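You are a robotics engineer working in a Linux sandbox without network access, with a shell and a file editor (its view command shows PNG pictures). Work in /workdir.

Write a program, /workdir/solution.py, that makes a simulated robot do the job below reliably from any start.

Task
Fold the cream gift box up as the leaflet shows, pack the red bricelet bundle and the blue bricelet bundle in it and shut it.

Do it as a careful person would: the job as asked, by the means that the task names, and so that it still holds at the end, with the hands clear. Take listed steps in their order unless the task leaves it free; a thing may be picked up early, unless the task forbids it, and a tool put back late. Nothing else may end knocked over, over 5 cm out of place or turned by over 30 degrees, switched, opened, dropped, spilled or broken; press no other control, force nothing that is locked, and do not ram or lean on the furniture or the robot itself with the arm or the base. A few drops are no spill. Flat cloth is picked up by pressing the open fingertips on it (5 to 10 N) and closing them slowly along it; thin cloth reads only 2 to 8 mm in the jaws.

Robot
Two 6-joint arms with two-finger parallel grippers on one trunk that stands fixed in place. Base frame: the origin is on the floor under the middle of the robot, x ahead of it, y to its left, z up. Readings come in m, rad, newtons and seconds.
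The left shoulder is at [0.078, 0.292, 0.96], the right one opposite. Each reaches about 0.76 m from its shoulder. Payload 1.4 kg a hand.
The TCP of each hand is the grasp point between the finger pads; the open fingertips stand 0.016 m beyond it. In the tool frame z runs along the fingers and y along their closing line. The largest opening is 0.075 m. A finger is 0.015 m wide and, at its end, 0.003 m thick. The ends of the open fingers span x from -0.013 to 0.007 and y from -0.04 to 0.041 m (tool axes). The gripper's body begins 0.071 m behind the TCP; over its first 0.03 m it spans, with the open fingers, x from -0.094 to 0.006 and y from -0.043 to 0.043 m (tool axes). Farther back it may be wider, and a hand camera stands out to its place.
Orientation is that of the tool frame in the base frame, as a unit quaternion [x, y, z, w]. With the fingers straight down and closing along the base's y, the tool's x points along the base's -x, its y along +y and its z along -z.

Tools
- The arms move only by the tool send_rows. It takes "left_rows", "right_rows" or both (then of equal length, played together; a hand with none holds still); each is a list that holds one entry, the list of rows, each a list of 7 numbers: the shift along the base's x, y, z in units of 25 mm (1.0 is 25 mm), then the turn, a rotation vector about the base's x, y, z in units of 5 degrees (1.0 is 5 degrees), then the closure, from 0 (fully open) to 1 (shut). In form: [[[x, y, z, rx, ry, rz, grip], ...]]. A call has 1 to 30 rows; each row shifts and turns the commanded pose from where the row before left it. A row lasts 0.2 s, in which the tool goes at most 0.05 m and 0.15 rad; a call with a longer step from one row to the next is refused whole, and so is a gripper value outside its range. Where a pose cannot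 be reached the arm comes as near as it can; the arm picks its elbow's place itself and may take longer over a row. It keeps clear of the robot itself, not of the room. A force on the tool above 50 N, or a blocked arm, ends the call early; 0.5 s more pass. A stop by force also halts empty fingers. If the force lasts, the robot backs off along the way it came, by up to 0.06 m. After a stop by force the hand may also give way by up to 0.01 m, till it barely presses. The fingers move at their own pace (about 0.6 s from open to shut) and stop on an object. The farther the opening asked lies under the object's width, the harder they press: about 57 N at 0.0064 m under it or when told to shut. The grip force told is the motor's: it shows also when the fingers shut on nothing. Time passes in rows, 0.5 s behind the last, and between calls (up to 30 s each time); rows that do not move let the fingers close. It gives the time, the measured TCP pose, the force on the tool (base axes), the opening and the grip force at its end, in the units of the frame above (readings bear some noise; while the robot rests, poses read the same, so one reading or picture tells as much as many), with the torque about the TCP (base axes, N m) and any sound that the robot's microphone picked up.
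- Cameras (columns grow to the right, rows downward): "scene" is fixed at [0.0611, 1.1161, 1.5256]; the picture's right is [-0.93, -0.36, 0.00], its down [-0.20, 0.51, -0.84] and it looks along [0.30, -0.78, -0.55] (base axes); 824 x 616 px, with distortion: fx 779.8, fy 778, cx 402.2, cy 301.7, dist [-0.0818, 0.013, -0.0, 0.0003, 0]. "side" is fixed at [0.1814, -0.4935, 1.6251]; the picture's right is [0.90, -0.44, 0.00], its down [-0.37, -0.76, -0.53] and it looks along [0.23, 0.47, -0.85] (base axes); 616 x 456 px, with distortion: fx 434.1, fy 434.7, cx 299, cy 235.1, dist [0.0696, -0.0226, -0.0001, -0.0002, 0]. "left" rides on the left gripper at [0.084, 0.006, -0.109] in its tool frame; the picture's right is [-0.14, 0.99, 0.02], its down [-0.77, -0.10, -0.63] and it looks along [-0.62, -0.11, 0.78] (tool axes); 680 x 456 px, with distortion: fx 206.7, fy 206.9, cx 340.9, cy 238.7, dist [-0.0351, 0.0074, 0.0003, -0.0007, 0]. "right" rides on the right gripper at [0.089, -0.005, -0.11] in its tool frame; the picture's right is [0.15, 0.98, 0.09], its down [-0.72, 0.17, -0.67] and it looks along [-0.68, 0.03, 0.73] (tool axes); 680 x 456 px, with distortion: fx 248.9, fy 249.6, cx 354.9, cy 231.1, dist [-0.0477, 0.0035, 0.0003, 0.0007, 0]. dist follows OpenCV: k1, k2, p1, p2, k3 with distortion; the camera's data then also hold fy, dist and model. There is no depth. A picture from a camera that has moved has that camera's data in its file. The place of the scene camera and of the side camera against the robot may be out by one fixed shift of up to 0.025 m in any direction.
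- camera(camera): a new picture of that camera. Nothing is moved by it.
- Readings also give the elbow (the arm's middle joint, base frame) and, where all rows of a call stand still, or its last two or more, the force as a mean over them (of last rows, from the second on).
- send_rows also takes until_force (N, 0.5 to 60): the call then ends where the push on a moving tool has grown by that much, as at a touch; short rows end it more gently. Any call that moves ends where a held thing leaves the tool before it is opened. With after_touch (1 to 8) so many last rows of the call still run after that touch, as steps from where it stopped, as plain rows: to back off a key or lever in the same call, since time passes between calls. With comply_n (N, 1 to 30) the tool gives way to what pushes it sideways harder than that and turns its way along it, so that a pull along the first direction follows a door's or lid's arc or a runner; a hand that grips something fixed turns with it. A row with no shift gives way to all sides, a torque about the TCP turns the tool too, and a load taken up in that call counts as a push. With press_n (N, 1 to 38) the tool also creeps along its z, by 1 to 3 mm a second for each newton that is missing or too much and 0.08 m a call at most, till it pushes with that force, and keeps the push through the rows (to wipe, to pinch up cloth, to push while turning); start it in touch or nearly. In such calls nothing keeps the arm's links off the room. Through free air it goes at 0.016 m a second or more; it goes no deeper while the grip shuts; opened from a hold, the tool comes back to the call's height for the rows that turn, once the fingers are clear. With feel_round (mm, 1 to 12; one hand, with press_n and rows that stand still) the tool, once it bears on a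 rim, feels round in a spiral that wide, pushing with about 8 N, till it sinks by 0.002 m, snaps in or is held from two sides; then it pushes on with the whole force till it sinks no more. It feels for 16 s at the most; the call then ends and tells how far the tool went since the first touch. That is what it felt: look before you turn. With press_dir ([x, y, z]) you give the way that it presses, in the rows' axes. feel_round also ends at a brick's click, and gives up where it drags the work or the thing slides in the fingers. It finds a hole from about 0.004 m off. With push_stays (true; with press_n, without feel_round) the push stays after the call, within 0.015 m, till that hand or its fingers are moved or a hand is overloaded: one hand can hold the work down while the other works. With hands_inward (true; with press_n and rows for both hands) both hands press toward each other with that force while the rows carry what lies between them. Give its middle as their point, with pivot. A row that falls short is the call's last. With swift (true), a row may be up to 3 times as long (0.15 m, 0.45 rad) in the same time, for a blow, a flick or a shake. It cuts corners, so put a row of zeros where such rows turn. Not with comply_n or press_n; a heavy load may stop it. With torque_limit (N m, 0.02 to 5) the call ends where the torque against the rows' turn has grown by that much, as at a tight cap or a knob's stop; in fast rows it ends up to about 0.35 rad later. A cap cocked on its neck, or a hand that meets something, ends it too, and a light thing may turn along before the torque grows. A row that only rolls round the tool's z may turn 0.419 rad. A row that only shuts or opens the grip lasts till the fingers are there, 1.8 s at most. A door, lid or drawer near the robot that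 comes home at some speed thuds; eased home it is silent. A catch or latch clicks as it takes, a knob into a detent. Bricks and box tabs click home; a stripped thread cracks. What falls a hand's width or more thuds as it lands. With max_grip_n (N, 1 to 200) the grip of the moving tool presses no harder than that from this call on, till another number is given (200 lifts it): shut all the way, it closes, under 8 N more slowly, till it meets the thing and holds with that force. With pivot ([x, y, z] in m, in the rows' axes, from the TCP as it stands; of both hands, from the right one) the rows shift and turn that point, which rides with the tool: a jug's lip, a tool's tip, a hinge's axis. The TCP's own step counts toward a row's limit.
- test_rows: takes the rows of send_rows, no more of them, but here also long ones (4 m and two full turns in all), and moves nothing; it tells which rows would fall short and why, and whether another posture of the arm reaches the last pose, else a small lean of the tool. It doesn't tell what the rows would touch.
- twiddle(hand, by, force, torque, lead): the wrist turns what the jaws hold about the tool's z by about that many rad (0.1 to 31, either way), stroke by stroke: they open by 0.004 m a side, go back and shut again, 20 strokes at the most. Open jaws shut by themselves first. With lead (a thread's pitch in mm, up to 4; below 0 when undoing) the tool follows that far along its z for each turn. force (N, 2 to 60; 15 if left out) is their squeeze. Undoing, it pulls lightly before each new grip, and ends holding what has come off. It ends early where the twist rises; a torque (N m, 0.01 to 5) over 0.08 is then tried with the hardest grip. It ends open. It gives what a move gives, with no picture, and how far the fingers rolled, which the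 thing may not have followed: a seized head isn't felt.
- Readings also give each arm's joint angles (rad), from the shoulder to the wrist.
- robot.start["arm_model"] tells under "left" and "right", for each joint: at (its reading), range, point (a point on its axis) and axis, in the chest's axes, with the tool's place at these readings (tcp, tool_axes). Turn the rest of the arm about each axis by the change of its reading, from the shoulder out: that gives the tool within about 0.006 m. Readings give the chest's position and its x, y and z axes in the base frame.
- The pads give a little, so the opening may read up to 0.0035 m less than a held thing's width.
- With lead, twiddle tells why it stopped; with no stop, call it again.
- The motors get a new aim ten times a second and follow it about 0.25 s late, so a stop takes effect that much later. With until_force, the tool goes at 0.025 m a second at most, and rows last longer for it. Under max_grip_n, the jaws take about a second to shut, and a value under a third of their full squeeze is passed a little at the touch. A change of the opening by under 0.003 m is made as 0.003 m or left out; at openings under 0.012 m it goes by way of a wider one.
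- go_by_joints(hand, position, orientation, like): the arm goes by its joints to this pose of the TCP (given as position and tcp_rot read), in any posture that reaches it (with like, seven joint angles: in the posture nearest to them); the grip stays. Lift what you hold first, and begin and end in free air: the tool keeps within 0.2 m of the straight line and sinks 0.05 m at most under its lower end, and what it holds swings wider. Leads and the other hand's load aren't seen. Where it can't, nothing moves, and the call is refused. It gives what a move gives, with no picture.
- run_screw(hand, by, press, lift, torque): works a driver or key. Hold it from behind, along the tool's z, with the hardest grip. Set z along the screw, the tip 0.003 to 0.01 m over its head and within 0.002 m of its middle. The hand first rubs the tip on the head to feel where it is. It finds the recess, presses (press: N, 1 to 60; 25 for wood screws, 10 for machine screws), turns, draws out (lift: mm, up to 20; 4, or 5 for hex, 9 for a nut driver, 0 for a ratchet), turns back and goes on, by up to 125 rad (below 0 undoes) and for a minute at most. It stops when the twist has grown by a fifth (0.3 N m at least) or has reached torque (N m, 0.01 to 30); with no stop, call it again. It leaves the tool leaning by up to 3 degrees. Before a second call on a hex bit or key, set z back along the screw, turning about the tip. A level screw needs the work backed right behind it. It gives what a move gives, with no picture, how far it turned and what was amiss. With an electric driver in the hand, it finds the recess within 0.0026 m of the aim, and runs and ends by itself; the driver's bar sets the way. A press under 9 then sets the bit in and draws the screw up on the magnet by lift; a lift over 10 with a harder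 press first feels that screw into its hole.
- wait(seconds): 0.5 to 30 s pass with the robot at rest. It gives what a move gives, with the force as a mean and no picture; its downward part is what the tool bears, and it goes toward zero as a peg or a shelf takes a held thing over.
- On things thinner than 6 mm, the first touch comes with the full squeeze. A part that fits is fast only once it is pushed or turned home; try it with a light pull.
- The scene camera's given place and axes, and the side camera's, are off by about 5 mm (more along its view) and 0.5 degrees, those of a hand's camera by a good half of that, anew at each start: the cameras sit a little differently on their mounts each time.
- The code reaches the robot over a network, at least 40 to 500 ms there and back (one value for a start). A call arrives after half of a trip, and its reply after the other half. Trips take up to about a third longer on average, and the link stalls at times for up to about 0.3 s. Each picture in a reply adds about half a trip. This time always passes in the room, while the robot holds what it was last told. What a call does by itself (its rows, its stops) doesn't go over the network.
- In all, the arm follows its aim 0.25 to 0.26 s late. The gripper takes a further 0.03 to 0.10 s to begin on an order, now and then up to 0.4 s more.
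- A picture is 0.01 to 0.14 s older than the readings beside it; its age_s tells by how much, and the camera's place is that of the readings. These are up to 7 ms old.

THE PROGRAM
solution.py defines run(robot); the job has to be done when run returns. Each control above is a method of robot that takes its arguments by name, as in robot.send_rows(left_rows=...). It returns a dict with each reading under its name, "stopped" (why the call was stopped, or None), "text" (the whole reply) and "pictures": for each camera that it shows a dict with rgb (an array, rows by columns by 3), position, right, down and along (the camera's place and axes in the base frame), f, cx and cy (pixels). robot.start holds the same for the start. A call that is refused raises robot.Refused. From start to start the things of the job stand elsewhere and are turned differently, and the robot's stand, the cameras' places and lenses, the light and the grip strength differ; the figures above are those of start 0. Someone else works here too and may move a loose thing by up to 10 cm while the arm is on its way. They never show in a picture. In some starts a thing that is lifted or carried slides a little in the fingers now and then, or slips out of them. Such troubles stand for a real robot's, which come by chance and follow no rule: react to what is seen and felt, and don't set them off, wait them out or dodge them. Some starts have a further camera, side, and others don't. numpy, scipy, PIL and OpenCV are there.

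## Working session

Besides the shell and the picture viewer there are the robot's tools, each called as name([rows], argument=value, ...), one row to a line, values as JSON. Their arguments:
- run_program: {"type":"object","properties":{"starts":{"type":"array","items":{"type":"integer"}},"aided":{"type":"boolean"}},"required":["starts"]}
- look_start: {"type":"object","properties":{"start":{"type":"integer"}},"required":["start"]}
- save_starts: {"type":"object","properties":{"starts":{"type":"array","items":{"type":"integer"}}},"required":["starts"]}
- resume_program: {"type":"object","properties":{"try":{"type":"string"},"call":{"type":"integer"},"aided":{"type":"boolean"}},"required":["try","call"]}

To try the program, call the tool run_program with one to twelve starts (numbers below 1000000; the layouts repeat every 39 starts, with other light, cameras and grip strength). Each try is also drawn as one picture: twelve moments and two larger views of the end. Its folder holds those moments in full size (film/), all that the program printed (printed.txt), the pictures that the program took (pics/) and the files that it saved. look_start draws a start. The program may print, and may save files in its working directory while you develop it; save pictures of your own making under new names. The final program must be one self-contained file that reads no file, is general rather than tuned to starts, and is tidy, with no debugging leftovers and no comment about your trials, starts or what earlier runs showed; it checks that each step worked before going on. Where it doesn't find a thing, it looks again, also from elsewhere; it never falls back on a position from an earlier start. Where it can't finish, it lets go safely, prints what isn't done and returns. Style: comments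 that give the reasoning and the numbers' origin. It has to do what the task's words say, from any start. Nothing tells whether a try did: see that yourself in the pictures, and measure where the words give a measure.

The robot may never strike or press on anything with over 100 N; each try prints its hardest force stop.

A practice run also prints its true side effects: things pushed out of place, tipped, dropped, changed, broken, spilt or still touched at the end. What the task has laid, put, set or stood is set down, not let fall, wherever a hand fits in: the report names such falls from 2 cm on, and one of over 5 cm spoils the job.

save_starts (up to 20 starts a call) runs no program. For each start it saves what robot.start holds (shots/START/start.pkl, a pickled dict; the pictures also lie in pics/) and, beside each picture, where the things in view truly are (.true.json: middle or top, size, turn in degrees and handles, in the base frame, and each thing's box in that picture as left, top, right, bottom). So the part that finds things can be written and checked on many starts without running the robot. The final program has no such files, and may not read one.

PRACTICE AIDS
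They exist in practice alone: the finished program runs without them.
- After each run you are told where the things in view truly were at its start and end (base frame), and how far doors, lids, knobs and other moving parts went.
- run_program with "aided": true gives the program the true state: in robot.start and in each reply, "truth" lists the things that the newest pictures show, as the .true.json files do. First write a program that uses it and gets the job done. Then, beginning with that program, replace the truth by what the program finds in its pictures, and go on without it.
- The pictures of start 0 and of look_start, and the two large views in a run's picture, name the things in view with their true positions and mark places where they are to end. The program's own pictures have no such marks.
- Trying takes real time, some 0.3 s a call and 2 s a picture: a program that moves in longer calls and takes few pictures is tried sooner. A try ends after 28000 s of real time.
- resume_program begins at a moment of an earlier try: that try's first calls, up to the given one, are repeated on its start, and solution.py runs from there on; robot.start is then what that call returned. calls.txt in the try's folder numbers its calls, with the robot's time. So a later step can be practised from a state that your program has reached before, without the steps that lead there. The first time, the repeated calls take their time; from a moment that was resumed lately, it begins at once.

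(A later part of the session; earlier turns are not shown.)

```bash
cd /workdir && cat src/g_fold.py
```

```text
# --------------------------------------------------------------------------------------
# The folds. All places and directions here are in the frame of the box.
# --------------------------------------------------------------------------------------

X, Y = AHEAD, LEFT
END = {TRAY: -Y, LID: Y}  # each hand leans toward its own end, away from the other hand


def at(x, y, z=0.0):
    return np.array([x, y, z])


def holding(role, lean=41, inward=8):
    """The gripper's body, which stands out opposite the camera, turns away from the other hand."""
    return stance(-END[role] * 0.3 - X, END[role] * lean - X * inward)


def astride(lean):
    """The jaws open along y, and the wrist leans along y by this angle."""
    return tipped(Y * lean) @ stance(-X, -X * 6)


def scooping(out, side, lean):
    """The flat pad of the outer finger faces a panel's edge, undercutting it by 6 degrees."""
    return tipped(out * 6) @ stance(side, side * lean)


class Crease(NamedTuple):
    """A crease seen along its line; angles count from the flat panel upward."""
    hinge: np.ndarray
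    out: np.ndarray

    def ray(self, angle):
        return self.out * cos(angle) + UP * sin(angle)

    def at(self, radius, angle):
        return self.hinge + radius * self.ray(angle)

    def radius(self, point):
        return np.hypot((point - self.hinge) @ UP, (point - self.hinge) @ self.out)

    def angle(self, point):
        return 90 - heading([(point - self.hinge) @ UP, (point - self.hinge) @ self.out])


class PanelJob(NamedTuple):
    """A panel that lies flat on the table, and how the hands stand to fold it."""
    name: object
    role: int              # the hand that folds it
    crease: Crease
    height: float          # from the crease to the panel's edge
    axes: np.ndarray
    held: np.ndarray       # where the other hand holds the blank down
    holding: np.ndarray


class Folds:
    """The hands' moves for each fold.

    A fresh crease gives at about 0.25 N m, which is 5 N at a wall's edge, and is soft after
    that. Let go, it springs back to 0.6 of the angle at which it was held for two seconds: a
    wall that is to stand upright has to be bent to 155 degrees or more.
    """

    def __init__(self, bench):
        self.rig, self.box, self.hands = bench.rig, bench.box, bench.hands
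        self.width, self.depth, self.height = self.box.pattern.size
        self.lid_start = self.depth / 2 + self.height
        self.lid_length = self.depth - 0.01
        self.lid_end = self.lid_start + self.lid_length
        self.flap = self.height - 0.009
        self.front = Crease(at(-0.008, -self.depth / 2, CARD / 2), -Y)
        self.back = Crease(at(-0.008, self.depth / 2), Y)
        self.rim = at(-0.008, (RIM - self.depth) / 2, self.height)

    def together(self, ways, **options):
        self.rig.move({own.hand: map(own.to_base, way) for own, way in ways.items()}, **options)

    def approach(self, goals):
        """Bring the hands over all walls to these waypoints."""
        self.rig.deploy({own.hand: own.to_base(goal._replace(over=goal.over or HIGH))
                         for own, goal in goals.items()})

    @staticmethod
    def above(place, axes):
        """The shut fingers, ready to press on a place."""
        return To(place + UP * 0.015, axes, 0.0, finger=NONE)

    @staticmethod
    def hold(hand, place, force):
        hand.move(To(place - UP * 0.002), To(push=-UP * force), speed=0.03)

    def withdraw(self):
        """Take the push off gently where the tips have got to, and go straight up."""
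        self.together({hand: [To(hand.tip, push=NONE, rows=7),
                              To(level(hand.tip) + UP * max(HIGH, hand.tip[2]))] for hand in self.hands})

    @staticmethod
    def check_pinch(hand, thickness=CARD):
        """The pads give by a millimetre or so."""
        if abs(hand.hand.opening + 0.001 - thickness) > 0.5 * thickness:
            raise Setback(f"the jaws closed to {hand.hand.opening * 1000:.1f} mm")

    @staticmethod
    def before_edge(crease, height, axes):
        """The outer finger before a panel's edge, while the inner one spans the panel."""
        return To(crease.at(height + 0.011, 0) + UP * 0.012, axes, height + 0.02, over=HIGH, finger=crease.out)

    @staticmethod
    def touch_down(worker, crease):
        """Set the finger on the table. Gives the crease at the table's height as it was felt."""
        worker.move(To(worker.aim - UP * 0.016, rows=5), To(push=-UP * 4, rows=3))
        return Crease(level(crease.hinge) + UP * worker.tip[2], crease.out)

    def scoop(self, worker, holder, crease, height, force):
        """Break a flat panel's crease by friction: push on its edge toward the crease, and rise.

        Tells whether the finger has kept the edge.
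        """
        out, held = crease.out, -UP * 26
        # A push that misses the holding finger would spin the blank round it.
        toward = level(holder.aim - worker.tip)
        aside = toward / -(toward @ out) + out
        # Pressed hard on the table, the finger would stick, jump, and hop over the edge.
        self.together({worker: [To(crease.at(height + 0.011, 0), push=-UP * 2.5, rows=2),
                                To(crease.at(height - 0.002, 0), push=(aside - out) * 3 - UP * 2, rows=7),
                                To(push=(aside - out) * 8 - UP * 2, rows=7)],
                       holder: [To(rows=9), To(push=held - (aside - out) * 5, rows=7)]})
        # The push grows with the crease's load. The edge is lost if the blank gives way, so the
        # holding finger answers all of it but the 3 N that the table's friction takes.
        angle, lift, push = 0.0, -1.5, 8.0
        for _ in range(22):
            if angle < 46:
                push = min(push + 1.2, force)
                self.together({worker: [To(crease.at(height - 0.002, angle + 5), rows=2,
                                           push=crease.ray(angle + 90) * lift + (aside - crease.ray(angle)) * push)],
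                               holder: [To(push=held - (aside - out) * (push - 3), rows=2)]})
                before, angle = angle, crease.angle(worker.tip)
                lift += 0.8 if angle - before < 4 else 0.0
        kept = 30 < angle < 75 and crease.radius(worker.tip) < 1.15 * height
        NOTE("scoop", crease.radius(worker.tip) / height, crease.angle(worker.tip), crease.hinge[2] * 1000, lift)
        self.together({worker: [To(worker.tip, push=NONE, rows=8), To(worker.tip + crease.ray(35) * 0.012)],
                       holder: [To(push=held, rows=8)]})
        return kept

    @staticmethod
    def crank(worker, crease, radius, goal, stride, steady=NONE):
        """Push a panel round to an angle, always square to where the finger has got to."""
        force, angle = 3.0, crease.angle(worker.tip)
        for _ in range(20):
            if angle >= goal:
                return
            worker.move(To(crease.at(radius, angle + stride), push=crease.ray(angle + 100) * force + steady, rows=3))
            before, angle = angle, crease.angle(worker.tip)
            if angle - before < 0.4 * stride:
                force = min(force + 1.5, 14)

    def fold_over(self, job, goal, press=0):
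        """Bend a panel till the finger is at `goal`, then press it on down with `press`."""
        worker, holder = self.hands[job.role], self.hands[1 - job.role]
        crease, height = job.crease, job.height
        ready = self.before_edge(crease, height, job.axes)
        self.approach({worker: ready, holder: self.above(job.held, job.holding)})
        self.hold(holder, job.held, 26)
        raised = self.box.folds[job.name] >= 10
        # The pad holds about half of its push sideways; a slip, too, leaves the crease softer.
        for moment in (0.6, 0.66, 0.72):
            if not raised:
                raised = self.scoop(worker, holder, self.touch_down(worker, crease), height, moment / height)
                worker.move(ready, speed=0.15)
        if not raised:
            raise Setback("the finger slips off the panel's edge")
        crease = self.touch_down(worker, crease)
        # The edge now stands off the table and meets the pad higher up; it rolls on the pad
        # till the fingertip lies against the panel.
        radius, lower = height - 0.016, 0.016 * crease.ray(82)
        self.together({worker: [To(crease.at(height + 0.012, 0), push=NONE, rows=3),
                                To(crease.at(height, 20) - lower, push=-crease.out * 6, rows=6)]
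                       + [To(crease.at(height, angle) - lower, rows=1,
                             jaws=np.interp(angle, [20, 70], [height + 0.02, 0.04]),
                             push=crease.ray(angle + 90) * 4 - crease.ray(angle) * 6 * cos(angle))
                          for angle in span(22, 82, 5)],
                       holder: [To(rows=3), To(push=crease.out * 4 - UP * 26, rows=6)]})
        self.crank(worker, crease, radius, goal, 15 if press else 8)
        if press:
            worker.move(To(crease.at(radius, 164), push=crease.ray(254) * press))
        worker.move(To(rows=12))
        NOTE("pressed", crease.angle(worker.tip), crease.radius(worker.tip) / height)
        self.together({worker: [To(worker.tip, push=NONE)]
                       + [To(crease.at(radius, angle)) for angle in span(goal - 10, 70, 25)]
                       + [To(crease.at(height + 0.015, 75))],
                       holder: [To(push=-UP * 14, rows=5)]}, speed=0.05)
        self.withdraw()

    def side_job(self, name, role, hinge, height, held):
        """The hands cross when the far panel is folded, so the holding one has to lean more."""
        side = name[1]
        return PanelJob(name, role, Crease(hinge, side * X), height, scooping(side * X, END[role], 24),
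                        held, holding(1 - role) if side == FAR else holding(1 - role, 30, -4))

    def wall_job(self, side):
        return self.side_job(("wall", side), TRAY, at(side * self.width / 2, -0.012), self.height,
                             at(-side * (self.width / 2 - 0.035), 0.02))

    def wing_job(self, side):
        return self.side_job(("wing", side), LID, at(side * (self.width / 2 - 0.0044), self.lid_end - 0.06),
                             self.height - 0.0085, at(-side * (self.width / 2 - 0.04), self.lid_end - 0.085))

    def flap_job(self):
        return PanelJob("flap", LID, Crease(at(0, self.lid_end), Y), self.flap, scooping(Y, -X, 8),
                        at(0, self.lid_start + 0.06), astride(-28))

    def ear_pose(self, side, end, angle, radius=0.04):
        """Tip and axes that pinch an ear from above when it is turned in by this angle."""
        along = end * Y * cos(angle) - side * X * sin(angle)
        corner = at(side * self.width / 2, end * (self.depth / 2 - CARD), self.height - 0.0195)
        return corner + along * radius, stance(side * along)

    def ear_holder(self):
        return at(0, self.lid_start + 0.08), holding(LID, 26)

    def ear(self, side, end):
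        worker, holder = self.hands
        now = self.box.folds["back ear" if end > 0 else "front ear", side]
        first = max(now, 10)
        # The wrist cannot turn as far back as the ear may stand, so the wide jaws gather it in.
        around = self.ear_pose(side, end, max(now, 0.7 * now), 0.033)[0]
        axes = self.ear_pose(side, end, first)[1]
        self.approach({worker: To(around + UP * 0.04, axes, 0.07 if now < 10 else 0.04, finger=NONE),
                       holder: self.above(*self.ear_holder())})
        self.hold(holder, self.ear_holder()[0], 18)
        worker.move(To(around), To(*self.ear_pose(side, end, first, 0.033), 0.025, rows=5),
                    To(*self.ear_pose(side, end, first), rows=2), To(jaws=0.0, rows=3), speed=0.06)
        self.check_pinch(worker)
        worker.move(*(To(*self.ear_pose(side, end, angle), twist=0.07 * side * end, rows=1)
                      for angle in span(first, 165, 7)), To(rows=10))
        NOTE("twist")
        worker.move(*(To(*self.ear_pose(side, end, angle), twist=0.0, rows=1) for angle in span(165, 98, 7)),
                    To(jaws=0.02, rows=3))
        self.withdraw()

    def front_grips(self):
        """Where the lid's hand lifts the near wall, and where it then holds the floor."""
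        return ((at(-self.width / 2, 0.01, self.height - 0.02), stance(Y, Y * 15)),
                (at(0, self.depth / 2 - 0.056), stance(Y, Y * 35)))

    def bend_front(self):
        """Raise front and inner wall as one, and bend the inner wall over the ears.

        This long panel would buckle if it were scooped, so the box is tilted to get under it.
        """
        worker, holder = self.hands
        front, length = self.front, 2 * self.height + 0.005
        (wall, pinching), floor = self.front_grips()
        self.approach({holder: To(wall + UP * 0.04, pinching, 0.045, finger=NONE),
                       worker: To(front.at(length + 0.025, 0) + UP * 0.008, astride(-45), 0.04, finger=-Y)})
        holder.move(To(wall), To(jaws=0.0, rows=4), To(wall + UP * 0.02, tipped(Y * 3) @ pinching, rows=4),
                    speed=0.06)
        NOTE("tilt", holder.hand.opening * 1000)
        worker.move(To(front.at(length - 0.016, 0) + UP * 0.005), speed=0.05)
        holder.move(To(wall + UP * 0.008), To(jaws=0.03, rows=4), To(wall + UP * 0.055), speed=0.06)
        self.approach({holder: self.above(*floor)})
        self.hold(holder, floor[0], 22)
        worker.move(*(To(front.at(length - 0.02, angle), astride(np.interp(angle, [30, 88], [-45, -5])),
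                         push=front.ray(angle + 90) * 3, rows=1) for angle in span(8, 88, 4)))
        NOTE("up")
        top = Crease(front.at(self.height, 90), -Y)
        self.crank(worker, top, 0.036, 188, 15, Y * 3)
        worker.move(To(rows=8))
        NOTE("over")
        worker.move(To(worker.tip, push=NONE),
                    *(To(top.at(0.034, angle) - Y * 0.0002 * (200 - angle)) for angle in span(200, 100, 20)),
                    To(top.at(0.058, 20)))
        self.withdraw()

    def lock_front(self):
        """Take front and inner wall between the jaws, squeeze them together, press the tabs home."""
        worker, holder = self.hands
        front, radius = self.front, self.height - 0.012
        floor = self.front_grips()[1]
        self.approach({holder: self.above(*floor),
                       worker: To(front.at(self.height + 0.01, 10), astride(-48), 0.07, over=0.11, finger=-Y)})
        self.hold(holder, floor[0], 22)
        # The outer finger raises the front wall while the inner one reaches over the inner wall.
        worker.move(*(To(front.at(radius, angle), push=front.ray(angle + 90) * min(3, angle / 25), rows=1)
                      for angle in span(12, 84, 6)))
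        NOTE("up")
        worker.move(To(front.at(radius, 88), astride(-30), 0.048, Y * 3, rows=5), To(rows=2),
                    To(push=(Y - UP) * 3, rows=1), To(axes=astride(0), jaws=0.042, rows=7))
        NOTE("over")
        for depth, jaws in ((0.022, 0.036), (0.03, 0.026)):
            worker.move(To(front.at(self.height - depth, 90) - Y * CARD, jaws=jaws, push=Y * 2 - UP * 10, rows=4))
        # The tabs scrape over the floor; rocking the wall outward lifts them on to their slots.
        for rock in (5, 8, 11):
            worker.move(To(front.at(0.013, 90) - Y * CARD, astride(0), 0.014, Y * 2 - UP * 10, rows=5, finger=-Y))
            NOTE("tuck", worker.hand.opening * 1000)
            worker.move(To(level(self.rim) + UP * worker.tip[2], jaws=0.0, push=-UP * 4, rows=2, finger=NONE),
                        To(rows=4), To(axes=astride(-rock), push=NONE, rows=4), To(rows=2))
            worker.move(To(axes=astride(2), rows=4))
            NOTE("rock", worker.hand.opening * 1000)
            if worker.hand.opening < RIM + CARD:
                break
            worker.move(To(jaws=0.024, push=-UP * 10, rows=5))
        felt = self.rim + Y * (worker.tip - self.rim)[1]
        # A light squeeze keeps the tabs over their slots, yet lets the inner wall slip down.
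        worker.move(To(rows=5), max_grip_n=14)
        NOTE("light", worker.hand.opening * 1000)
        worker.move(To(push=-UP * 14), To(rows=2))
        NOTE("light", worker.hand.opening * 1000)
        worker.move(To(level(worker.aim) + UP * 0.008, push=-UP * 28), To(rows=2))
        NOTE("slip", worker.hand.opening * 1000)
        worker.move(To(level(worker.aim) + UP * worker.tip[2], push=-UP * 3, rows=6))
        worker.move(To(jaws=0.03, push=NONE, rows=4), To(felt + UP * 0.025), max_grip_n=200)
        NOTE("open")
        # Only a push on the inner wall's own edge, which is 3 mm wide, drives the tabs down.
        for aside in (0.004, 0.007, 0.001):
            edge = felt + at(0, aside, 0.004)
            if self.rig.clicks >= 2:
                break
            worker.move(To(edge + UP * 0.016, astride(0), 0.003, rows=4), To(edge, rows=4), To(push=-UP * 8), To(rows=1))
            if worker.tip[2] > self.height - 0.008:
                worker.move(To(push=-UP * 28, rows=6), To(rows=2))
            NOTE("press", aside)
            worker.move(To(worker.tip, push=NONE, rows=5), To(edge + UP * 0.016))
        self.withdraw()

    def bend_back(self):
        """Raise the back wall by pulling the lid up by its flap, and lay it down again.

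        The pull keeps the lid straight, so that it is the crease at the floor that gives. To
        get a finger under the flap, the box is tilted by its front wall.
        """
        holder, worker = self.hands
        grip, edge = self.rim - UP * 0.03, at(self.rim[0], self.lid_end + self.flap)
        self.approach({holder: To(grip + UP * 0.05, astride(0), 0.045, over=0.1, finger=NONE),
                       worker: To(edge + at(0, 0.018, 0.008), astride(45), WIDE, finger=Y)})
        tilted = self.front.hinge + tipped(-Y * 7) @ (grip - self.front.hinge)
        holder.move(To(grip), To(jaws=0.0, rows=4), To(tilted, astride(-7), rows=4), speed=0.06)
        NOTE("tilt", holder.hand.opening * 1000)
        slid = Y * (holder.tip - tilted)[1]
        worker.move(To(edge + slid + at(0, -0.018, 0.006), push=-Y), speed=0.05)
        holder.move(To(grip + slid, astride(0), push=-UP * 10, rows=6))
        NOTE("under")
        self.box.centre, back = self.box.to_base(Y * (holder.tip - grip)[1]), self.back

        def flap(angle):
            return back.at(self.height + self.lid_length, angle) + back.ray(45) * (self.flap - 0.022)

        worker.move(To(flap(12), jaws=0.0, push=NONE, rows=6), To(rows=2))
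        NOTE("pinch", worker.hand.opening * 1000)
        for first, last in ((14, 92), (90, 4)):
            angles, sense = span(first, last, 3), np.sign(last - first)
            self.together({
                worker: [To(flap(a), push=back.ray(a) * 4 + back.ray(a + 90) * sense, rows=1) for a in angles],
                holder: [To(push=-UP * 10 - Y * 3 * cos(a), rows=1) for a in angles]})
            NOTE("arc")
        worker.move(To(flap(1), push=-UP * 2, rows=2), To(rows=8), To(jaws=0.03, push=NONE, rows=4),
                    To(flap(1) + back.ray(45) * 0.05))
        holder.move(To(jaws=0.03, push=NONE, rows=5))
        self.withdraw()

    def raise_lid(self):
        """Hold the box by its rim, and set a finger under the lid. Gives the back wall's crease."""
        front_hand, back_hand = self.hands
        grip = self.rim - UP * 0.015
        self.approach({front_hand: To(grip + UP * 0.035, astride(0), 0.03, over=0.1, finger=NONE)})
        # Shutting the jaws on the front wall draws it exactly under the fingertips.
        front_hand.move(To(grip), To(jaws=0.0, rows=4), To(rows=1), speed=0.06)
        self.box.centre = self.box.to_base(Y * (front_hand.tip - grip)[1])
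        front_hand.move(To(jaws=0.03, rows=4))
        self.approach({front_hand: self.above(self.rim, astride(-35))})
        self.hold(front_hand, self.rim, 10)
        # Lifted by the foot of its flap, the lid stays high enough for the finger to get under it.
        back, length = self.back, self.height + self.lid_length
        back_hand.move(To(back.at(length, 3), push=-Y * 2.5),
                       *(To(back.at(length, angle), push=back.ray(angle + 90) * 0.5 - back.ray(angle) * 2.5, rows=1)
                         for angle in span(5, 50, 2)),
                       To(back.at(length + 0.02, 47), push=NONE), speed=0.05)
        NOTE("lifted")
        back_hand.move(*(To(back.at(length + 0.04, angle)) for angle in span(42, 2, 12)))

    def shut(self):
        """Swing the lid up and over, bend its flap in behind the front wall, and press it down."""
        front_hand, back_hand = self.hands
        back, hinge = self.back, Crease(self.back.at(self.height, 90), Y)
        radius, clear = self.lid_length - 0.042, self.rim + at(0, -0.05, 0.025)
        self.approach({front_hand: To(clear, astride(-35), 0.0, over=HIGH, finger=NONE),
                       back_hand: To(back.at(self.height + self.lid_length + 0.045, 2), astride(45), 0.0, finger=NONE)})
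        # A lid that already leans over the box needs so little force that the box stays unheld.
        if self.box.folds["back"] + self.box.folds["lid"] < 105:
            self.raise_lid()
        back_hand.move(To(back.at(self.height + radius + 0.022, 2), push=-Y),
                       *(To(back.at(self.height + radius + np.interp(angle, [0, 50], [0.02, 0]), angle),
                            push=back.ray(angle + 90), rows=1) for angle in span(2, 89, 3)))
        NOTE("up")
        back_hand.move(*(To(hinge.at(radius, angle), astride(np.interp(angle, [90, 135], [45, 55])),
                            push=hinge.ray(angle + 90) * 1.5, rows=1) for angle in span(93, 144, 3)))
        NOTE("lid")

        def on_flap(angle, outside, depth=0.55 * self.flap):
            return hinge.at(self.lid_length + outside, angle) + hinge.ray(angle + 90) * depth

        # One finger goes before the flap and the other on the lid, which frees the other hand
        # to back the box up.
        front_hand.move(To(front_hand.tip, push=NONE, rows=5), To(front_hand.tip + UP * 0.018), To(clear),
                        To(on_flap(145, 0.08, -0.005), finger=-Y),
                        To(on_flap(145, 0.06, -0.005), astride(5), 1.3 * self.flap),
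                        To(on_flap(145, 0.03, 0.01)), To(on_flap(148, 0.03)))
        NOTE("straddle")
        stop = back.at(self.height - 0.018, 90) + Y * 0.005
        back_hand.move(To(back_hand.aim + hinge.ray(45) * 0.03, push=NONE),
                       To(stop + at(0, 0.03, 0.05), astride(25)), To(stop + Y * 0.025), To(stop, push=-Y * 2))
        front_hand.move(To(on_flap(149, 0.005), push=-hinge.ray(149)), speed=0.03)
        # The flap has to stand at about 107 degrees: at 95 it lands on the rim, and past 120 it
        # loses its spring. With the give of both arms, the finger then reads 15 mm under the lid.
        angle, force = 149.0, 1.0
        for _ in range(45):
            # With the finger still 10 mm over the rim, the flap's edge is 8 mm under it.
            if front_hand.tip[2] > self.height + CARD + 0.01:
                self.together({front_hand: [To(on_flap(angle, -0.012), astride(154 - angle), rows=2,
                                               push=hinge.ray(angle + 90) - hinge.ray(angle) * force)],
                               back_hand: [To(push=-Y * max(2, 0.85 * force), rows=2)]})
                under = (on_flap(angle, 0) + Y * (back_hand.tip - stop)[1] - front_hand.tip) @ hinge.ray(angle)
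                NOTE("bend", angle, force, under * 1000)
                force = np.clip(force + np.clip(150 * (0.015 - under), -0.6, 0.8), 0, 11)
                angle += 2 if under > 0.013 or force == 11 else 0
        NOTE("in")
        # The outer finger lets go of the flap; it comes down on the rim when the lid is level.
        self.together({front_hand: [To(jaws=WIDE, push=-UP * 1.5, rows=6, finger=Y),
                                    To(self.rim + at(0, WIDE, CARD), astride(2), rows=10)],
                       back_hand: [To(push=-Y, rows=4)]})
        # Nothing stops the lid from sinking into the box, so it is pressed no harder than needed.
        for force in span(2.5, 10, 1):
            if front_hand.tip[2] > self.height + CARD / 2:
                front_hand.move(To(push=-UP * force))
        front_hand.move(To(rows=10))
        NOTE("pressed")
        back_hand.move(To(stop + Y * 0.03, push=NONE), speed=0.03)
        self.withdraw()
```

```bash
cd /workdir && cat src/h_job.py && cat dev/x2.py dev/wrap.py
```

```text
# --------------------------------------------------------------------------------------
# The job
# --------------------------------------------------------------------------------------

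class Step(NamedTuple):
    name: str
    act: object       # makes the moves
    done: object      # tells, after a look, whether they worked
    creases: list     # the creases to measure in that look, with the angles they may have
    poses: list       # (role, tip, axes): the poses that are hardest to reach
    rests: list       # places that need the table under them
    room: np.ndarray  # places that have to be free of other things


class Planner:
    """Chooses where the box is to lie for each step: it is too long for any one place to do."""

    SHIFT_COST = 0.4   # sliding the box is worth it for this much less strain

    def __init__(self, bench, steps):
        self.bench, self.steps = bench, steps
        grid = np.array(list(product(span(0.28, 0.56, 0.01), span(-0.32, 0.14, 0.02), span(-30, 30, 5))))
        self.centres = grid * [1, bench.box.way, 0] + UP * bench.table.height
        self.yaws = grid[:, 2]
        self.costs = [self.cost(step, self.centres, self.yaws) for step in steps]

    def placed(self, points, centres, yaws):
        return centres[..., None, :] + np.array(points) @ self.bench.box.axes_at(yaws).swapaxes(-1, -2)

    def cost(self, step, centres, yaws):
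        box, table = self.bench.box, self.bench.table
        turns = box.axes_at(yaws)
        cost = 0.1 * (yaws / 30)**2 + (yaws / 28)**4
        for role, tip, axes in step.poses:
            cost += self.bench.hands[role].hand.strain(centres + turns @ tip, turns @ axes * [1, box.way, 1])
        inside = table.inside[map_cells(self.placed(step.rests, centres, yaws))].min(axis=1)
        free = table.free[map_cells(self.placed(step.room, centres, yaws))].min(axis=1)
        return cost + 4 * np.maximum(0, 1 - inside / 0.03)**2 + 10 * np.maximum(0, 1 - free / 0.02)**2

    def plan(self, first):
        """Centre and yaw for each step from `first` on; None for as long as the box may stay."""
        box = self.bench.box
        centres, yaws = np.vstack([self.centres, box.centre]), np.r_[self.yaws, box.yaw]
        to_go = [np.zeros(len(yaws))]
        for step, cost in zip(self.steps[first:][::-1], self.costs[first:][::-1]):
            cost = np.r_[cost, self.cost(step, centres[-1:], yaws[-1:])]
            to_go.append(cost + np.minimum(to_go[-1], to_go[-1].min() + self.SHIFT_COST))
        choice, plan = -1, []
        for cost in to_go[:0:-1]:
            if cost[choice] > cost.min() + self.SHIFT_COST:
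                choice = cost.argmin()
            plan.append((centres[choice], yaws[choice]))
        return plan


class Job(Bench):

    def list_steps(self):
        """The leaflet's steps, with the packing put in before the lid is shut."""
        box, folds = self.box, Folds(self)
        flat = edge_stations(box.pattern.outline, 0.015)[0] @ box.pattern.outline
        flat = np.vstack([flat, box.pattern.outline])
        walled = flat.copy()
        tray = flat[:, 1] < folds.lid_start + 0.005
        walled[tray, 0] = np.clip(flat[tray, 0], -box.width / 2 - 0.02, box.width / 2 + 0.02)
        locked = np.maximum(walled, at(-1, -box.depth / 2 - 0.02))
        middles = [NONE, at(0, folds.lid_start + 0.06)]
        steps = []

        def add(name, act, done, creases, poses, rests, room):
            low = [tip for _, tip, _ in poses if tip[2] < 0.02]
            steps.append(Step(name, act, done, creases, poses, middles + rests, np.vstack([room, *rests, *low])))

        def within(name, low, high):
            return lambda: low <= box.folds[name] <= high

        def add_panel(name, job, bend, low, high, room, further=()):
            crease = job.crease
            add(name, partial(folds.fold_over, job, *bend), within(job.name, low, high),
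                [{job.name: span(0, 120, 2)}, *further],
                [(job.role, crease.at(job.height, 0), job.axes), (1 - job.role, job.held, job.holding)],
                [job.held, crease.at(job.height + 0.02, 0)], room)

        for side, name in ((NEAR, "near"), (FAR, "far")):
            # From 135 degrees on the ears lie on the blank and have to be bent back: hence 21 N.
            add_panel(f"the {name} side wall up", folds.wall_job(side), (135, 21), 84, 120, flat,
                      [{(ear, side): span(-60, 30, 5)} for ear in ("front ear", "back ear")])
        for side, end in ((FAR, 1), (NEAR, 1), (NEAR, -1), (FAR, -1)):
            ear = "back ear" if end > 0 else "front ear", side
            add(f"a {ear[0]} in", partial(folds.ear, side, end), within(ear, 82, 120), [{ear: span(-60, 120, 3)}],
                [(TRAY, *folds.ear_pose(side, end, angle)) for angle in (10, 165)] + [(LID, *folds.ear_holder())],
                [], walled)
        wall, floor = folds.front_grips()
        front = [{"front": span(0, 96, 8), "rim": span(0, 90, 30), "inner": span(0, 105, 21)},
                 {"front": span(0, 96, 2)}]
        at_rim = TRAY, folds.rim, astride(0)
        add("the front wall up", folds.bend_front,
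            lambda: box.folds["front"] > 15 and box.folds["rim"] + box.folds["inner"] > 45, front,
            [(LID, *wall), (LID, *floor), (TRAY, folds.front.at(2 * box.height + 0.03, 0), astride(-45)),
             (TRAY, folds.front.at(1.7 * box.height, 90), astride(-5))], [wall[0]], walled)
        add("the inner wall's tabs home", folds.lock_front, lambda: self.rig.clicks >= 2, front,
            [(LID, *floor), at_rim], [folds.rim], walled)
        lid = [{"back": span(0, 30, 3), "lid": span(-21, 12, 3)}, {"flap": span(0, 120, 2)}]
        add("the back wall up", folds.bend_back, lambda: True, lid,
            [at_rim, (LID, at(0, folds.lid_end + box.height + 0.01), astride(45)),
             (LID, at(0, box.depth / 2, box.height + box.depth), astride(45))], [folds.rim], locked)
        # The flap is left springy, at some 65 degrees: its friction is what keeps the lid shut.
        add_panel("the lid's flap in", folds.flap_job(), (95, 0), 52, 120, locked)
        for side, name in ((NEAR, "near"), (FAR, "far")):
            add_panel(f"the lid's {name} wing in", folds.wing_job(side), (135, 9), 88, 120, locked)
        for colour in COLOURS:
            add(f"the {colour} bundle packed", partial(self.pack, colour), lambda c=colour: c not in self.bundles, [],
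                [(role, at(0.03, 0, 0.06), stance(END[role], END[role] * 10)) for role in (TRAY, LID)], [], locked)
        add("the lid shut", folds.shut, lambda: box.folds["back"] + box.folds["lid"] > 172,
            [{"back": span(0, 90, 15), "lid": span(0, 96, 6)}],
            [at_rim, (LID, at(0, folds.lid_end + 0.02), astride(45)),
             (LID, at(0, 0, box.height + 0.07), astride(55)),
             (TRAY, at(0, -box.depth / 2, box.height + 0.1), astride(5))], [folds.rim], locked)
        return steps

    def grips(self, centre, yaw):
        """A place for each hand to press on while it slides the box to this pose."""
        box = self.box
        lid_start = box.depth / 2 + box.height
        places = [at(-0.015, 0.01), at(-0.015, lid_start + 0.06)]
        if max(box.folds.values()) < 5:
            places = [at(x, y) for x in (-0.05, 0, 0.05)
                      for y in span(-lid_start - 0.02, lid_start + box.depth, 0.04)]
        places = np.array(places)
        track = np.array([box.to_base(places), places @ box.axes_at(yaw).T + centre])
        costs = [np.sum(own.hand.strain(track, self.sliding(own.hand))
                        + 20 * (self.table.inside[map_cells(track)] < 0.02), axis=0) for own in self.hands]
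        # Side by side, 0.2 m apart, the hands have a good lever and are out of each other's way.
        apart = ((track[:, None, :, 1] - track[:, :, None, 1]) * box.way).min(axis=0)
        lever = norm(places[None] - places[:, None])
        cost = (costs[0][:, None] + costs[1][None] + (np.maximum(0, 0.12 - apart) / 0.05)**2
                + ((lever - 0.22) / 0.1)**2)
        return places[list(np.unravel_index(cost.argmin(), cost.shape))]

    @staticmethod
    def sliding(hand):
        return stance(hand.outward * 0.5 - AHEAD, hand.outward * 32 - AHEAD * 8)

    def next_stage(self, centre, yaw):
        """Poses for one slide toward a goal that keeps the box on the table and off other things."""
        box, table = self.box, self.table
        corners = box.footprint()
        middle = corners.mean(axis=0)
        here, goal = box.to_base(middle), centre + box.axes_at(yaw) @ middle
        direct = here + (goal - here) * min(1, 0.16 / max(norm(goal - here), 1e-6))
        parts = np.linspace(0, 1, 7)
        best = np.inf, None
        for x, y, share in product(span(-0.08, 0.08, 0.02), span(-0.08, 0.08, 0.02), (1, 0.5, 0)):
            yaws = box.yaw + parts * share * np.clip(yaw - box.yaw, -35, 35)
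            middles = here + np.outer(parts, direct + [x, y, 0] - here)
            track = middles[:, None] + (corners - middle) @ box.axes_at(yaws).swapaxes(1, 2)
            free = table.free[map_cells(track)]
            crowding = np.maximum(0, 0.012 - free).sum(axis=1)
            overhang = np.maximum(0, 0.04 - table.inside[map_cells(middles)])
            cost = (norm(middles[-1] - goal) + np.radians(abs(yaw - yaws[-1])) * 0.25
                    + 20 * (crowding.max() - crowding[0] + overhang.max() - overhang[0]))
            if cost < best[0]:
                best = cost, (middles - box.axes_at(yaws) @ middle, yaws, track.reshape(-1, 3))
        return best[1]

    def slide(self, centres, yaws):
        """Press two fingertips on the card and lead it through these poses."""
        box = self.box
        grips = dict(zip((own.hand for own in self.hands), self.grips(centres[-1], yaws[-1])))
        tracks = {hand: centres + box.axes_at(yaws) @ grip for hand, grip in grips.items()}
        self.rig.deploy({hand: To(track[0] + UP * 0.015, self.sliding(hand), 0.0, over=track[0, 2] + HIGH,
                                  finger=NONE) for hand, track in tracks.items()})
        # The card rubs on the table with about 0.4 of the push.
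        self.rig.move({hand: [To(track[0], rows=3), To(push=-UP * 5)]
                       + [To(place, push=unit(place - before) * 2 - UP * 5, rows=3)
                          for before, place in zip(track, track[1:])] for hand, track in tracks.items()})
        box.centre, box.yaw = centres[-1], yaws[-1]
        self.rig.move({hand: [To(hand.tip, push=NONE, rows=3), To(hand.tip + UP * HIGH)] for hand in tracks})

    def make_ready(self, planner, index):
        """Bring the box to where this step can be done, after moving bundles out of the way."""
        box = self.box
        for _ in range(8):
            plan = planner.plan(index)
            rooms = [planner.placed(step.room, *pose) for step, pose in zip(planner.steps[index:], plan)]
            centre, yaw = plan[0]
            there = norm(centre - box.centre) < 0.006 and abs(yaw - box.yaw) < 2
            if not there:
                centres, yaws, swept = self.next_stage(centre, yaw)
                rooms[0] = np.vstack([rooms[0], swept])
            in_the_way = [colour for colour, bundle in self.bundles.items()
                          if norm(level(rooms[0][:, None] - bundle.spine())).min() < 0.05]
            if in_the_way:
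                self.put_aside(in_the_way[0], np.vstack(rooms))
            elif there:
                return
            else:
                self.slide(centres, yaws)
            self.look()

    def gripping(self, hand, bundle, height=0.0):
        """Strain and axes of the best way to take a bundle across its band from above."""
        best = np.inf, None
        home = unit(level(hand.arm.shoulder - bundle.centre))
        across = np.cross(UP, bundle.along)
        for camera, lean, roll in product((1, -1), (0, 10, 20, 28), (0, 5)):
            # A lean along the bundle leaves the pads flat on its sides; one across it does not.
            axes = stance(bundle.along * camera, bundle.along * lean * np.sign(home @ bundle.along)
                          + across * roll * np.sign(home @ across))
            strain = hand.strain(bundle.centre[None] + UP * height, axes)[0] + (lean / 45)**2 + roll / 20
            if strain < best[0]:
                best = strain, axes
        return best

    def rake(self, hand, bundle):
        """Draw a bundle that lies too far out toward the shoulder, with a finger set behind it."""
        home = unit(level(hand.arm.shoulder - bundle.centre))
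        across = np.cross(UP, bundle.along)
        pull, half = (across, BUNDLE_WIDTH / 2) if abs(home @ across) > 0.4 else (bundle.along, BUNDLE_LENGTH / 2)
        pull = pull * np.sign(home @ pull)
        camera = np.cross(UP, pull)
        axes = stance(camera * np.sign(camera @ home), home * 32)
        behind = bundle.centre - pull * (half + 0.03) + UP * 0.008
        hand.move(To(behind, axes, 0.0, over=behind[2] + 0.06, finger=NONE), speed=0.15)
        hand.move(To(behind + pull * 0.11), To(behind + pull * 0.09), To(behind + pull * 0.09 + UP * 0.07), speed=0.04)

    def pick(self, colour):
        """Take a bundle, gently. Gives the hand and the bundle as it lay."""
        for _ in range(5):
            bundle = self.bundles[colour] = self.look_at_bundle(colour, self.bundles[colour].centre)
            hand = self.nearer_hand(bundle.centre)
            strain, axes = self.gripping(hand, bundle)
            if strain > 1.2:
                self.rake(hand, bundle)
                continue
            grip = bundle.centre + UP * GRIP_HEIGHT
            hand.move(To(grip + UP * 0.07, axes, WIDE, over=grip[2] + HIGH, finger=NONE), To(rows=1), speed=0.15)
            # It may have been moved while the hand was on its way.
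            seen = see_bundle(View(self.rig, hand.name), colour, bundle.centre)
            if not seen or norm(seen.centre - bundle.centre) > 0.007 or abs(seen.along @ bundle.along) < cos(7):
                continue
            hand.move(To(grip), speed=0.06)
            hand.move(To(jaws=0.0, rows=1), To(rows=8), max_grip_n=GRIP_FORCE)
            NOTE("grip", hand.opening * 1000)
            if self.holds(hand):
                return hand, Bundle(level(hand.tip) + UP * bundle.centre[2], bundle.along)
            self.let_go(hand)
        raise Setback(f"the {colour} bundle could not be taken")

    @staticmethod
    def holds(hand):
        return abs(hand.opening - BUNDLE_WIDTH) < 0.008

    def let_go(self, hand):
        hand.move(To(jaws=BUNDLE_WIDTH + 0.008, rows=1), To(rows=3))
        hand.move(To(level(hand.aim) + UP * (self.table.height + HIGH)), speed=0.05, max_grip_n=200)

    def carry(self, hand, bundle, goal):
        """Carry the held bundle as low as the box allows, set it down at the goal and let go."""
        start, axes = hand.aim, hand.axes
        end = goal.centre + UP * GRIP_HEIGHT
        parts = np.linspace(0, 1, 21)
        path = start + np.outer(parts, end - start)
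        swing = wrapped(heading(goal.along) - heading(bundle.along), 180)
        swing = min((swing - 180, swing, swing + 180), key=lambda swing: abs(swing) / 1000
                    + hand.strain(path, yawed(parts * swing) @ axes).max())
        # Each place on the way has to clear what is within the bundle's reach of it.
        edges = self.box.to_base(self.box.edges(self.box.frames(self.box.folds))[0][0])
        tops = np.where(norm(level(path[:, None] - edges)) < 0.11, edges[:, 2], self.table.height).max(axis=1)
        path[:, 2] = tops + 0.012 + GRIP_HEIGHT
        way = [To(place, yawed(part * swing) @ axes) for place, part in zip(path, parts)]
        try:
            hand.move(*way, To(rows=1), speed=0.07)
            hand.move(To(hand.aim + 0.8 * level(end - hand.tip)), To(rows=1))
            NOTE("above", hand.opening * 1000)
            hand.move(To(level(hand.aim) + UP * (end[2] - 0.002)), To(rows=1), speed=0.04)
            NOTE("down", hand.opening * 1000)
        finally:
            self.let_go(hand)

    def put_aside(self, colour, needed):
        """Lay a bundle down where it is farthest from all places that are still needed."""
        hand, bundle = self.pick(colour)
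        blocked = covered([self.box.to_base(self.box.pattern.outline)])
        others = [other.spine() for name, other in self.bundles.items() if name != colour]
        blocked[map_cells(np.vstack([needed, *others]))] = True
        blocked = cv2.morphologyEx(blocked.astype(np.uint8), cv2.MORPH_CLOSE, np.ones((61, 61))) > 0
        room = np.minimum.reduce([clearance_map(blocked), self.table.inside + 0.01, self.table.free])
        places = MAP[::3, ::3].reshape(-1, 3) + UP * self.table.height
        reach = norm(level(places - hand.arm.shoulder))
        places = places[(reach > 0.25) & (reach < 0.46) & (places[:, 0] > 0.27) & (places @ hand.outward > 0)]
        best = -np.inf, None
        for along in yawed(np.arange(0, 180, 15)) @ AHEAD:
            merit = (np.minimum(room[map_cells(Bundle(places, along).spine())].min(axis=1), 0.09)
                     - 0.05 * norm(places - bundle.centre) + 0.003 * abs(along @ bundle.along))
            if merit.max() > best[0]:
                best = merit.max(), Bundle(places[merit.argmax()], along)
        self.bundles[colour] = best[1]
        self.carry(hand, bundle, best[1])

    def pack(self, colour):
        """Lay a bundle lengthwise in the tray, clear of the side wall where a wing is to go."""
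        box = self.box
        hand, bundle = self.pick(colour)
        self.stand_back(but=hand)
        side = FAR if hand is self.hands[TRAY].hand else NEAR
        self.carry(hand, bundle, Bundle(box.to_base(at(side * (0.25 * box.width - 0.007), 0.006, CARD)), box.axes @ Y))
        del self.bundles[colour]

    def attempt(self, name, action, tries):
        """Try an action till it tells that it has worked; after each failure, free the hands."""
        for again in range(tries):
            try:
                if action(again):
                    return True
                print(f"{name}: not yet as it should be")
            except (Setback, self.rig.robot.Refused) as trouble:
                print(f"{name}: {trouble}")
                self.rig.free_hands(self.table.height + 0.12 if self.table else 0.95)
        return False

    def do_step(self, planner, index, again):
        step = planner.steps[index]
        if again:
            self.look(*step.creases)
            if step.done():
                return True
        self.make_ready(planner, index)
        step.act()
        self.look(*step.creases)
        return step.done()
import copy
USE_TRUTH=True; RESUME='080_start2'; LAST=99; TRIES=3
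TR=open('trace.txt','w'); SEEN={}; LOOKS=[]; J=None
_print=print
def print(*a,**k):
    _print(*a,**k)
    if 'file' not in k: _print('  >>',*a,file=TR,flush=True)
def ints(v): return ','.join(str(int(round(x))) for x in np.ravel(v))
def tname(k):
    if isinstance(k,tuple): return ('left ' if k[1]*J.box.way<0 else 'right ')+{'wall':'side','wing':'lid wing'}.get(k[0],k[0])
    return {'front':'front wall','rim':'wall top','inner':'inner wall','back':'back wall','flap':'lid flap'}.get(k,k)
def short(k): return (('n' if k[1]<0 else 'f')+{'wall':'W','wing':'G','front ear':'FE','back ear':'BE'}[k[0]]) if isinstance(k,tuple) else k
def tfolds(): return {k:SPY.T[tname(k)]['now'] for k in J.box.folds if tname(k) in SPY.T}
def mine(p): return J.g[0]+yawed(J.g[1])@(np.array(p)-J.g[2])
def tpose():
    b=SPY.T['box']; return mine([*b['centre'][:2],J.g[2][2]]),J.box.yaw+wrapped(b['yaw']+J.g[1]-J.box.yaw,180)
def NOTE(tag,*vals):
    t=f'#{SPY.n} {tag} '+' '.join(ints(v) if np.ndim(v) else v if isinstance(v,str) else f'{v:.3g}' for v in vals)
    if SPY.T and J.box:
        f={k:v for k,v in tfolds().items() if abs(v-SEEN.get(k,0))>2}; SEEN.update(f); c,y=tpose()
        t+=' | '+' '.join(f'{short(k)}={v:.0f}' for k,v in f.items())+f" | d{ints(J.box.from_base(c)[:2]*1000)},{y-J.box.yaw:.0f}"+(f" t{SPY.T['box']['tilt']}" if SPY.T['box']['tilt'] else '')
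    if tag!='look': t+=' | '+' '.join(ints(h.tip*1000) for h in J.hands)
    print(t,file=TR,flush=True)
class DevJob(Job):
    def look(s,*creases):
        b=s.box; rec=dict(n=SPY.n,centre=b.centre,yaw=b.yaw,folds=dict(b.folds),creases=creases); q=0; V=None
        try: V=Job.look(s,*creases); q=Tracker(b,V).quality()
        except Setback:
            if not(USE_TRUTH and SPY.T): raise
        finally:
            LOOKS.append(rec); ks=dict.fromkeys(k for c in creases for k in c)
            NOTE('look',f'q{q:.2f}',[*b.centre[:2]*1000,b.yaw],*[f'{short(k)}~{b.folds[k]:.0f}' for k in ks])
            if SPY.T: rec.update(tf=tfolds(),tp=tpose())
        if USE_TRUTH and SPY.T:
            b.folds.update(tfolds()); c,y=tpose()
            if norm(c-b.centre)>.005 or abs(y-b.yaw)>2: b.centre,b.yaw=c,y
        return V
def main(robot):
    global J
    first=0
    if RESUME:
        fs=[pickle.load(open(f'/workdir/runs/{RESUME}/{f}','rb')) for f in os.listdir(f'/workdir/runs/{RESUME}') if f.startswith('state')]
        d=min(fs,key=lambda d:abs(d['time']-robot.start['time'])); SPY.n=d['n']; first=d['index']; SPY.T={**d['T'],**SPY.T} if SPY.T else {}
        J=DevJob(robot); restore(J,d)
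    else:
        J=DevJob(robot); J.survey(); b=J.box; J.g=None
        if SPY.T:
            t=SPY.T['box']; v=np.subtract(SPY.T['lid']['centre'],t['centre']); J.g=(b.centre.copy(),wrapped(b.yaw-heading(v)+90,180),np.array([*t['centre'][:2],t['foot_top_z'][0]]))
            NOTE('survey',b.pattern.size*1000,np.array(t['size'][:2])*1000,*J.rig.fixed_cameras,*[min(([*(mine(t['centre'])-x.centre)[:2]*1000,wrapped(t['yaw']+J.g[1]-heading(x.along),180)] for t in SPY.B),key=norm) for x in J.bundles.values()])
    P=Planner(J,J.list_steps())
    try:
        for i in range(first,min(LAST,len(P.steps))):
            pickle.dump(dict(snapshot(J),time=J.rig.reply['time'],n=SPY.n,index=i,T=SPY.T),open(f'state{i}.pkl','wb'))
            print(f'== {i} {P.steps[i].name} #{SPY.n}',file=TR)
            if not J.attempt(P.steps[i].name,partial(J.do_step,P,i),TRIES): print('FAILED',i,P.steps[i].name); break
        else: print('ALL DONE')
    finally: pickle.dump(LOOKS,open('looks.pkl','wb'))
import pickle, traceback, sys, os, time as _time
class Spy:
    """dev: logs every call"""
    def __init__(s,robot): s.r=robot; s.start=robot.start; s.Refused=robot.Refused; s.log=[('start',{},s.slim(robot.start))]; s.n=0; s.T={}; s.fresh=set(); s.note(robot.start)
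    def slim(s,r): return {**r,'pictures':{k:{a:b for a,b in v.items() if a!='rgb'} for k,v in (r.get('pictures') or {}).items()}}
    def note(s,r):
        if r.get('truth'): s.fresh=set(); s.B=[]
        for t in r.get('truth',[]):
            if 'bundle' in t['name']: s.B.append(t); continue
            if 'cream gift box' not in t['name']: continue
            k=t['name'].replace('cream gift box','').strip() or 'box'; s.T[k]=t; s.fresh.add(k)
    def __getattr__(s,name):
        def call(**kw):
            r=getattr(s.r,name)(**kw); s.n+=1; s.log.append((name,kw,s.slim(r))); s.note(r)
            if 'short by' in r['text']: print('   !!',[l[:6]+l[60:] for l in r['text'].split('\n') if 'short by' in l])
            if r.get('heard'): print('   HEARD',s.n,r['heard'])
            return r
        return call
def run(robot):
    global SPY
    SPY=Spy(robot)
    try: main(SPY)
    except Exception: print(traceback.format_exc(limit=-4)[-900:])
    finally: pickle.dump(SPY.log,open('log.pkl','wb'))
def snapshot(J):
    b=J.box
    return dict(hands=[{k:tuple(v) if k=='sent' else v for k,v in vars(h).items() if k not in('rig','arm')} for h in J.rig.hands],fixed=J.rig.fixed_cameras,clicks=J.rig.clicks,size=b.pattern.size,box={k:getattr(b,k) for k in('centre','yaw','way','folds')},table=vars(J.table),bundles={k:tuple(v) for k,v in J.bundles.items()},g=J.g)
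def restore(J,d):
    for h,x in zip(J.rig.hands,d['hands']): vars(h).update(x); h.sent=Pose(*h.sent[:2],h.jaws)
    J.rig.fixed_cameras,J.rig.clicks,J.g=d['fixed'],d['clicks'],d['g']
    J.box=Box(Pattern(*d['size']),NONE,0); vars(J.box).update(d['box']); J.hands=[BoxHand(h,J.box) for h in J.rig.hands[::-J.box.way]]
    J.table=Table.__new__(Table); vars(J.table).update(d['table']); J.bundles={k:Bundle(*v) for k,v in d['bundles'].items()}
```

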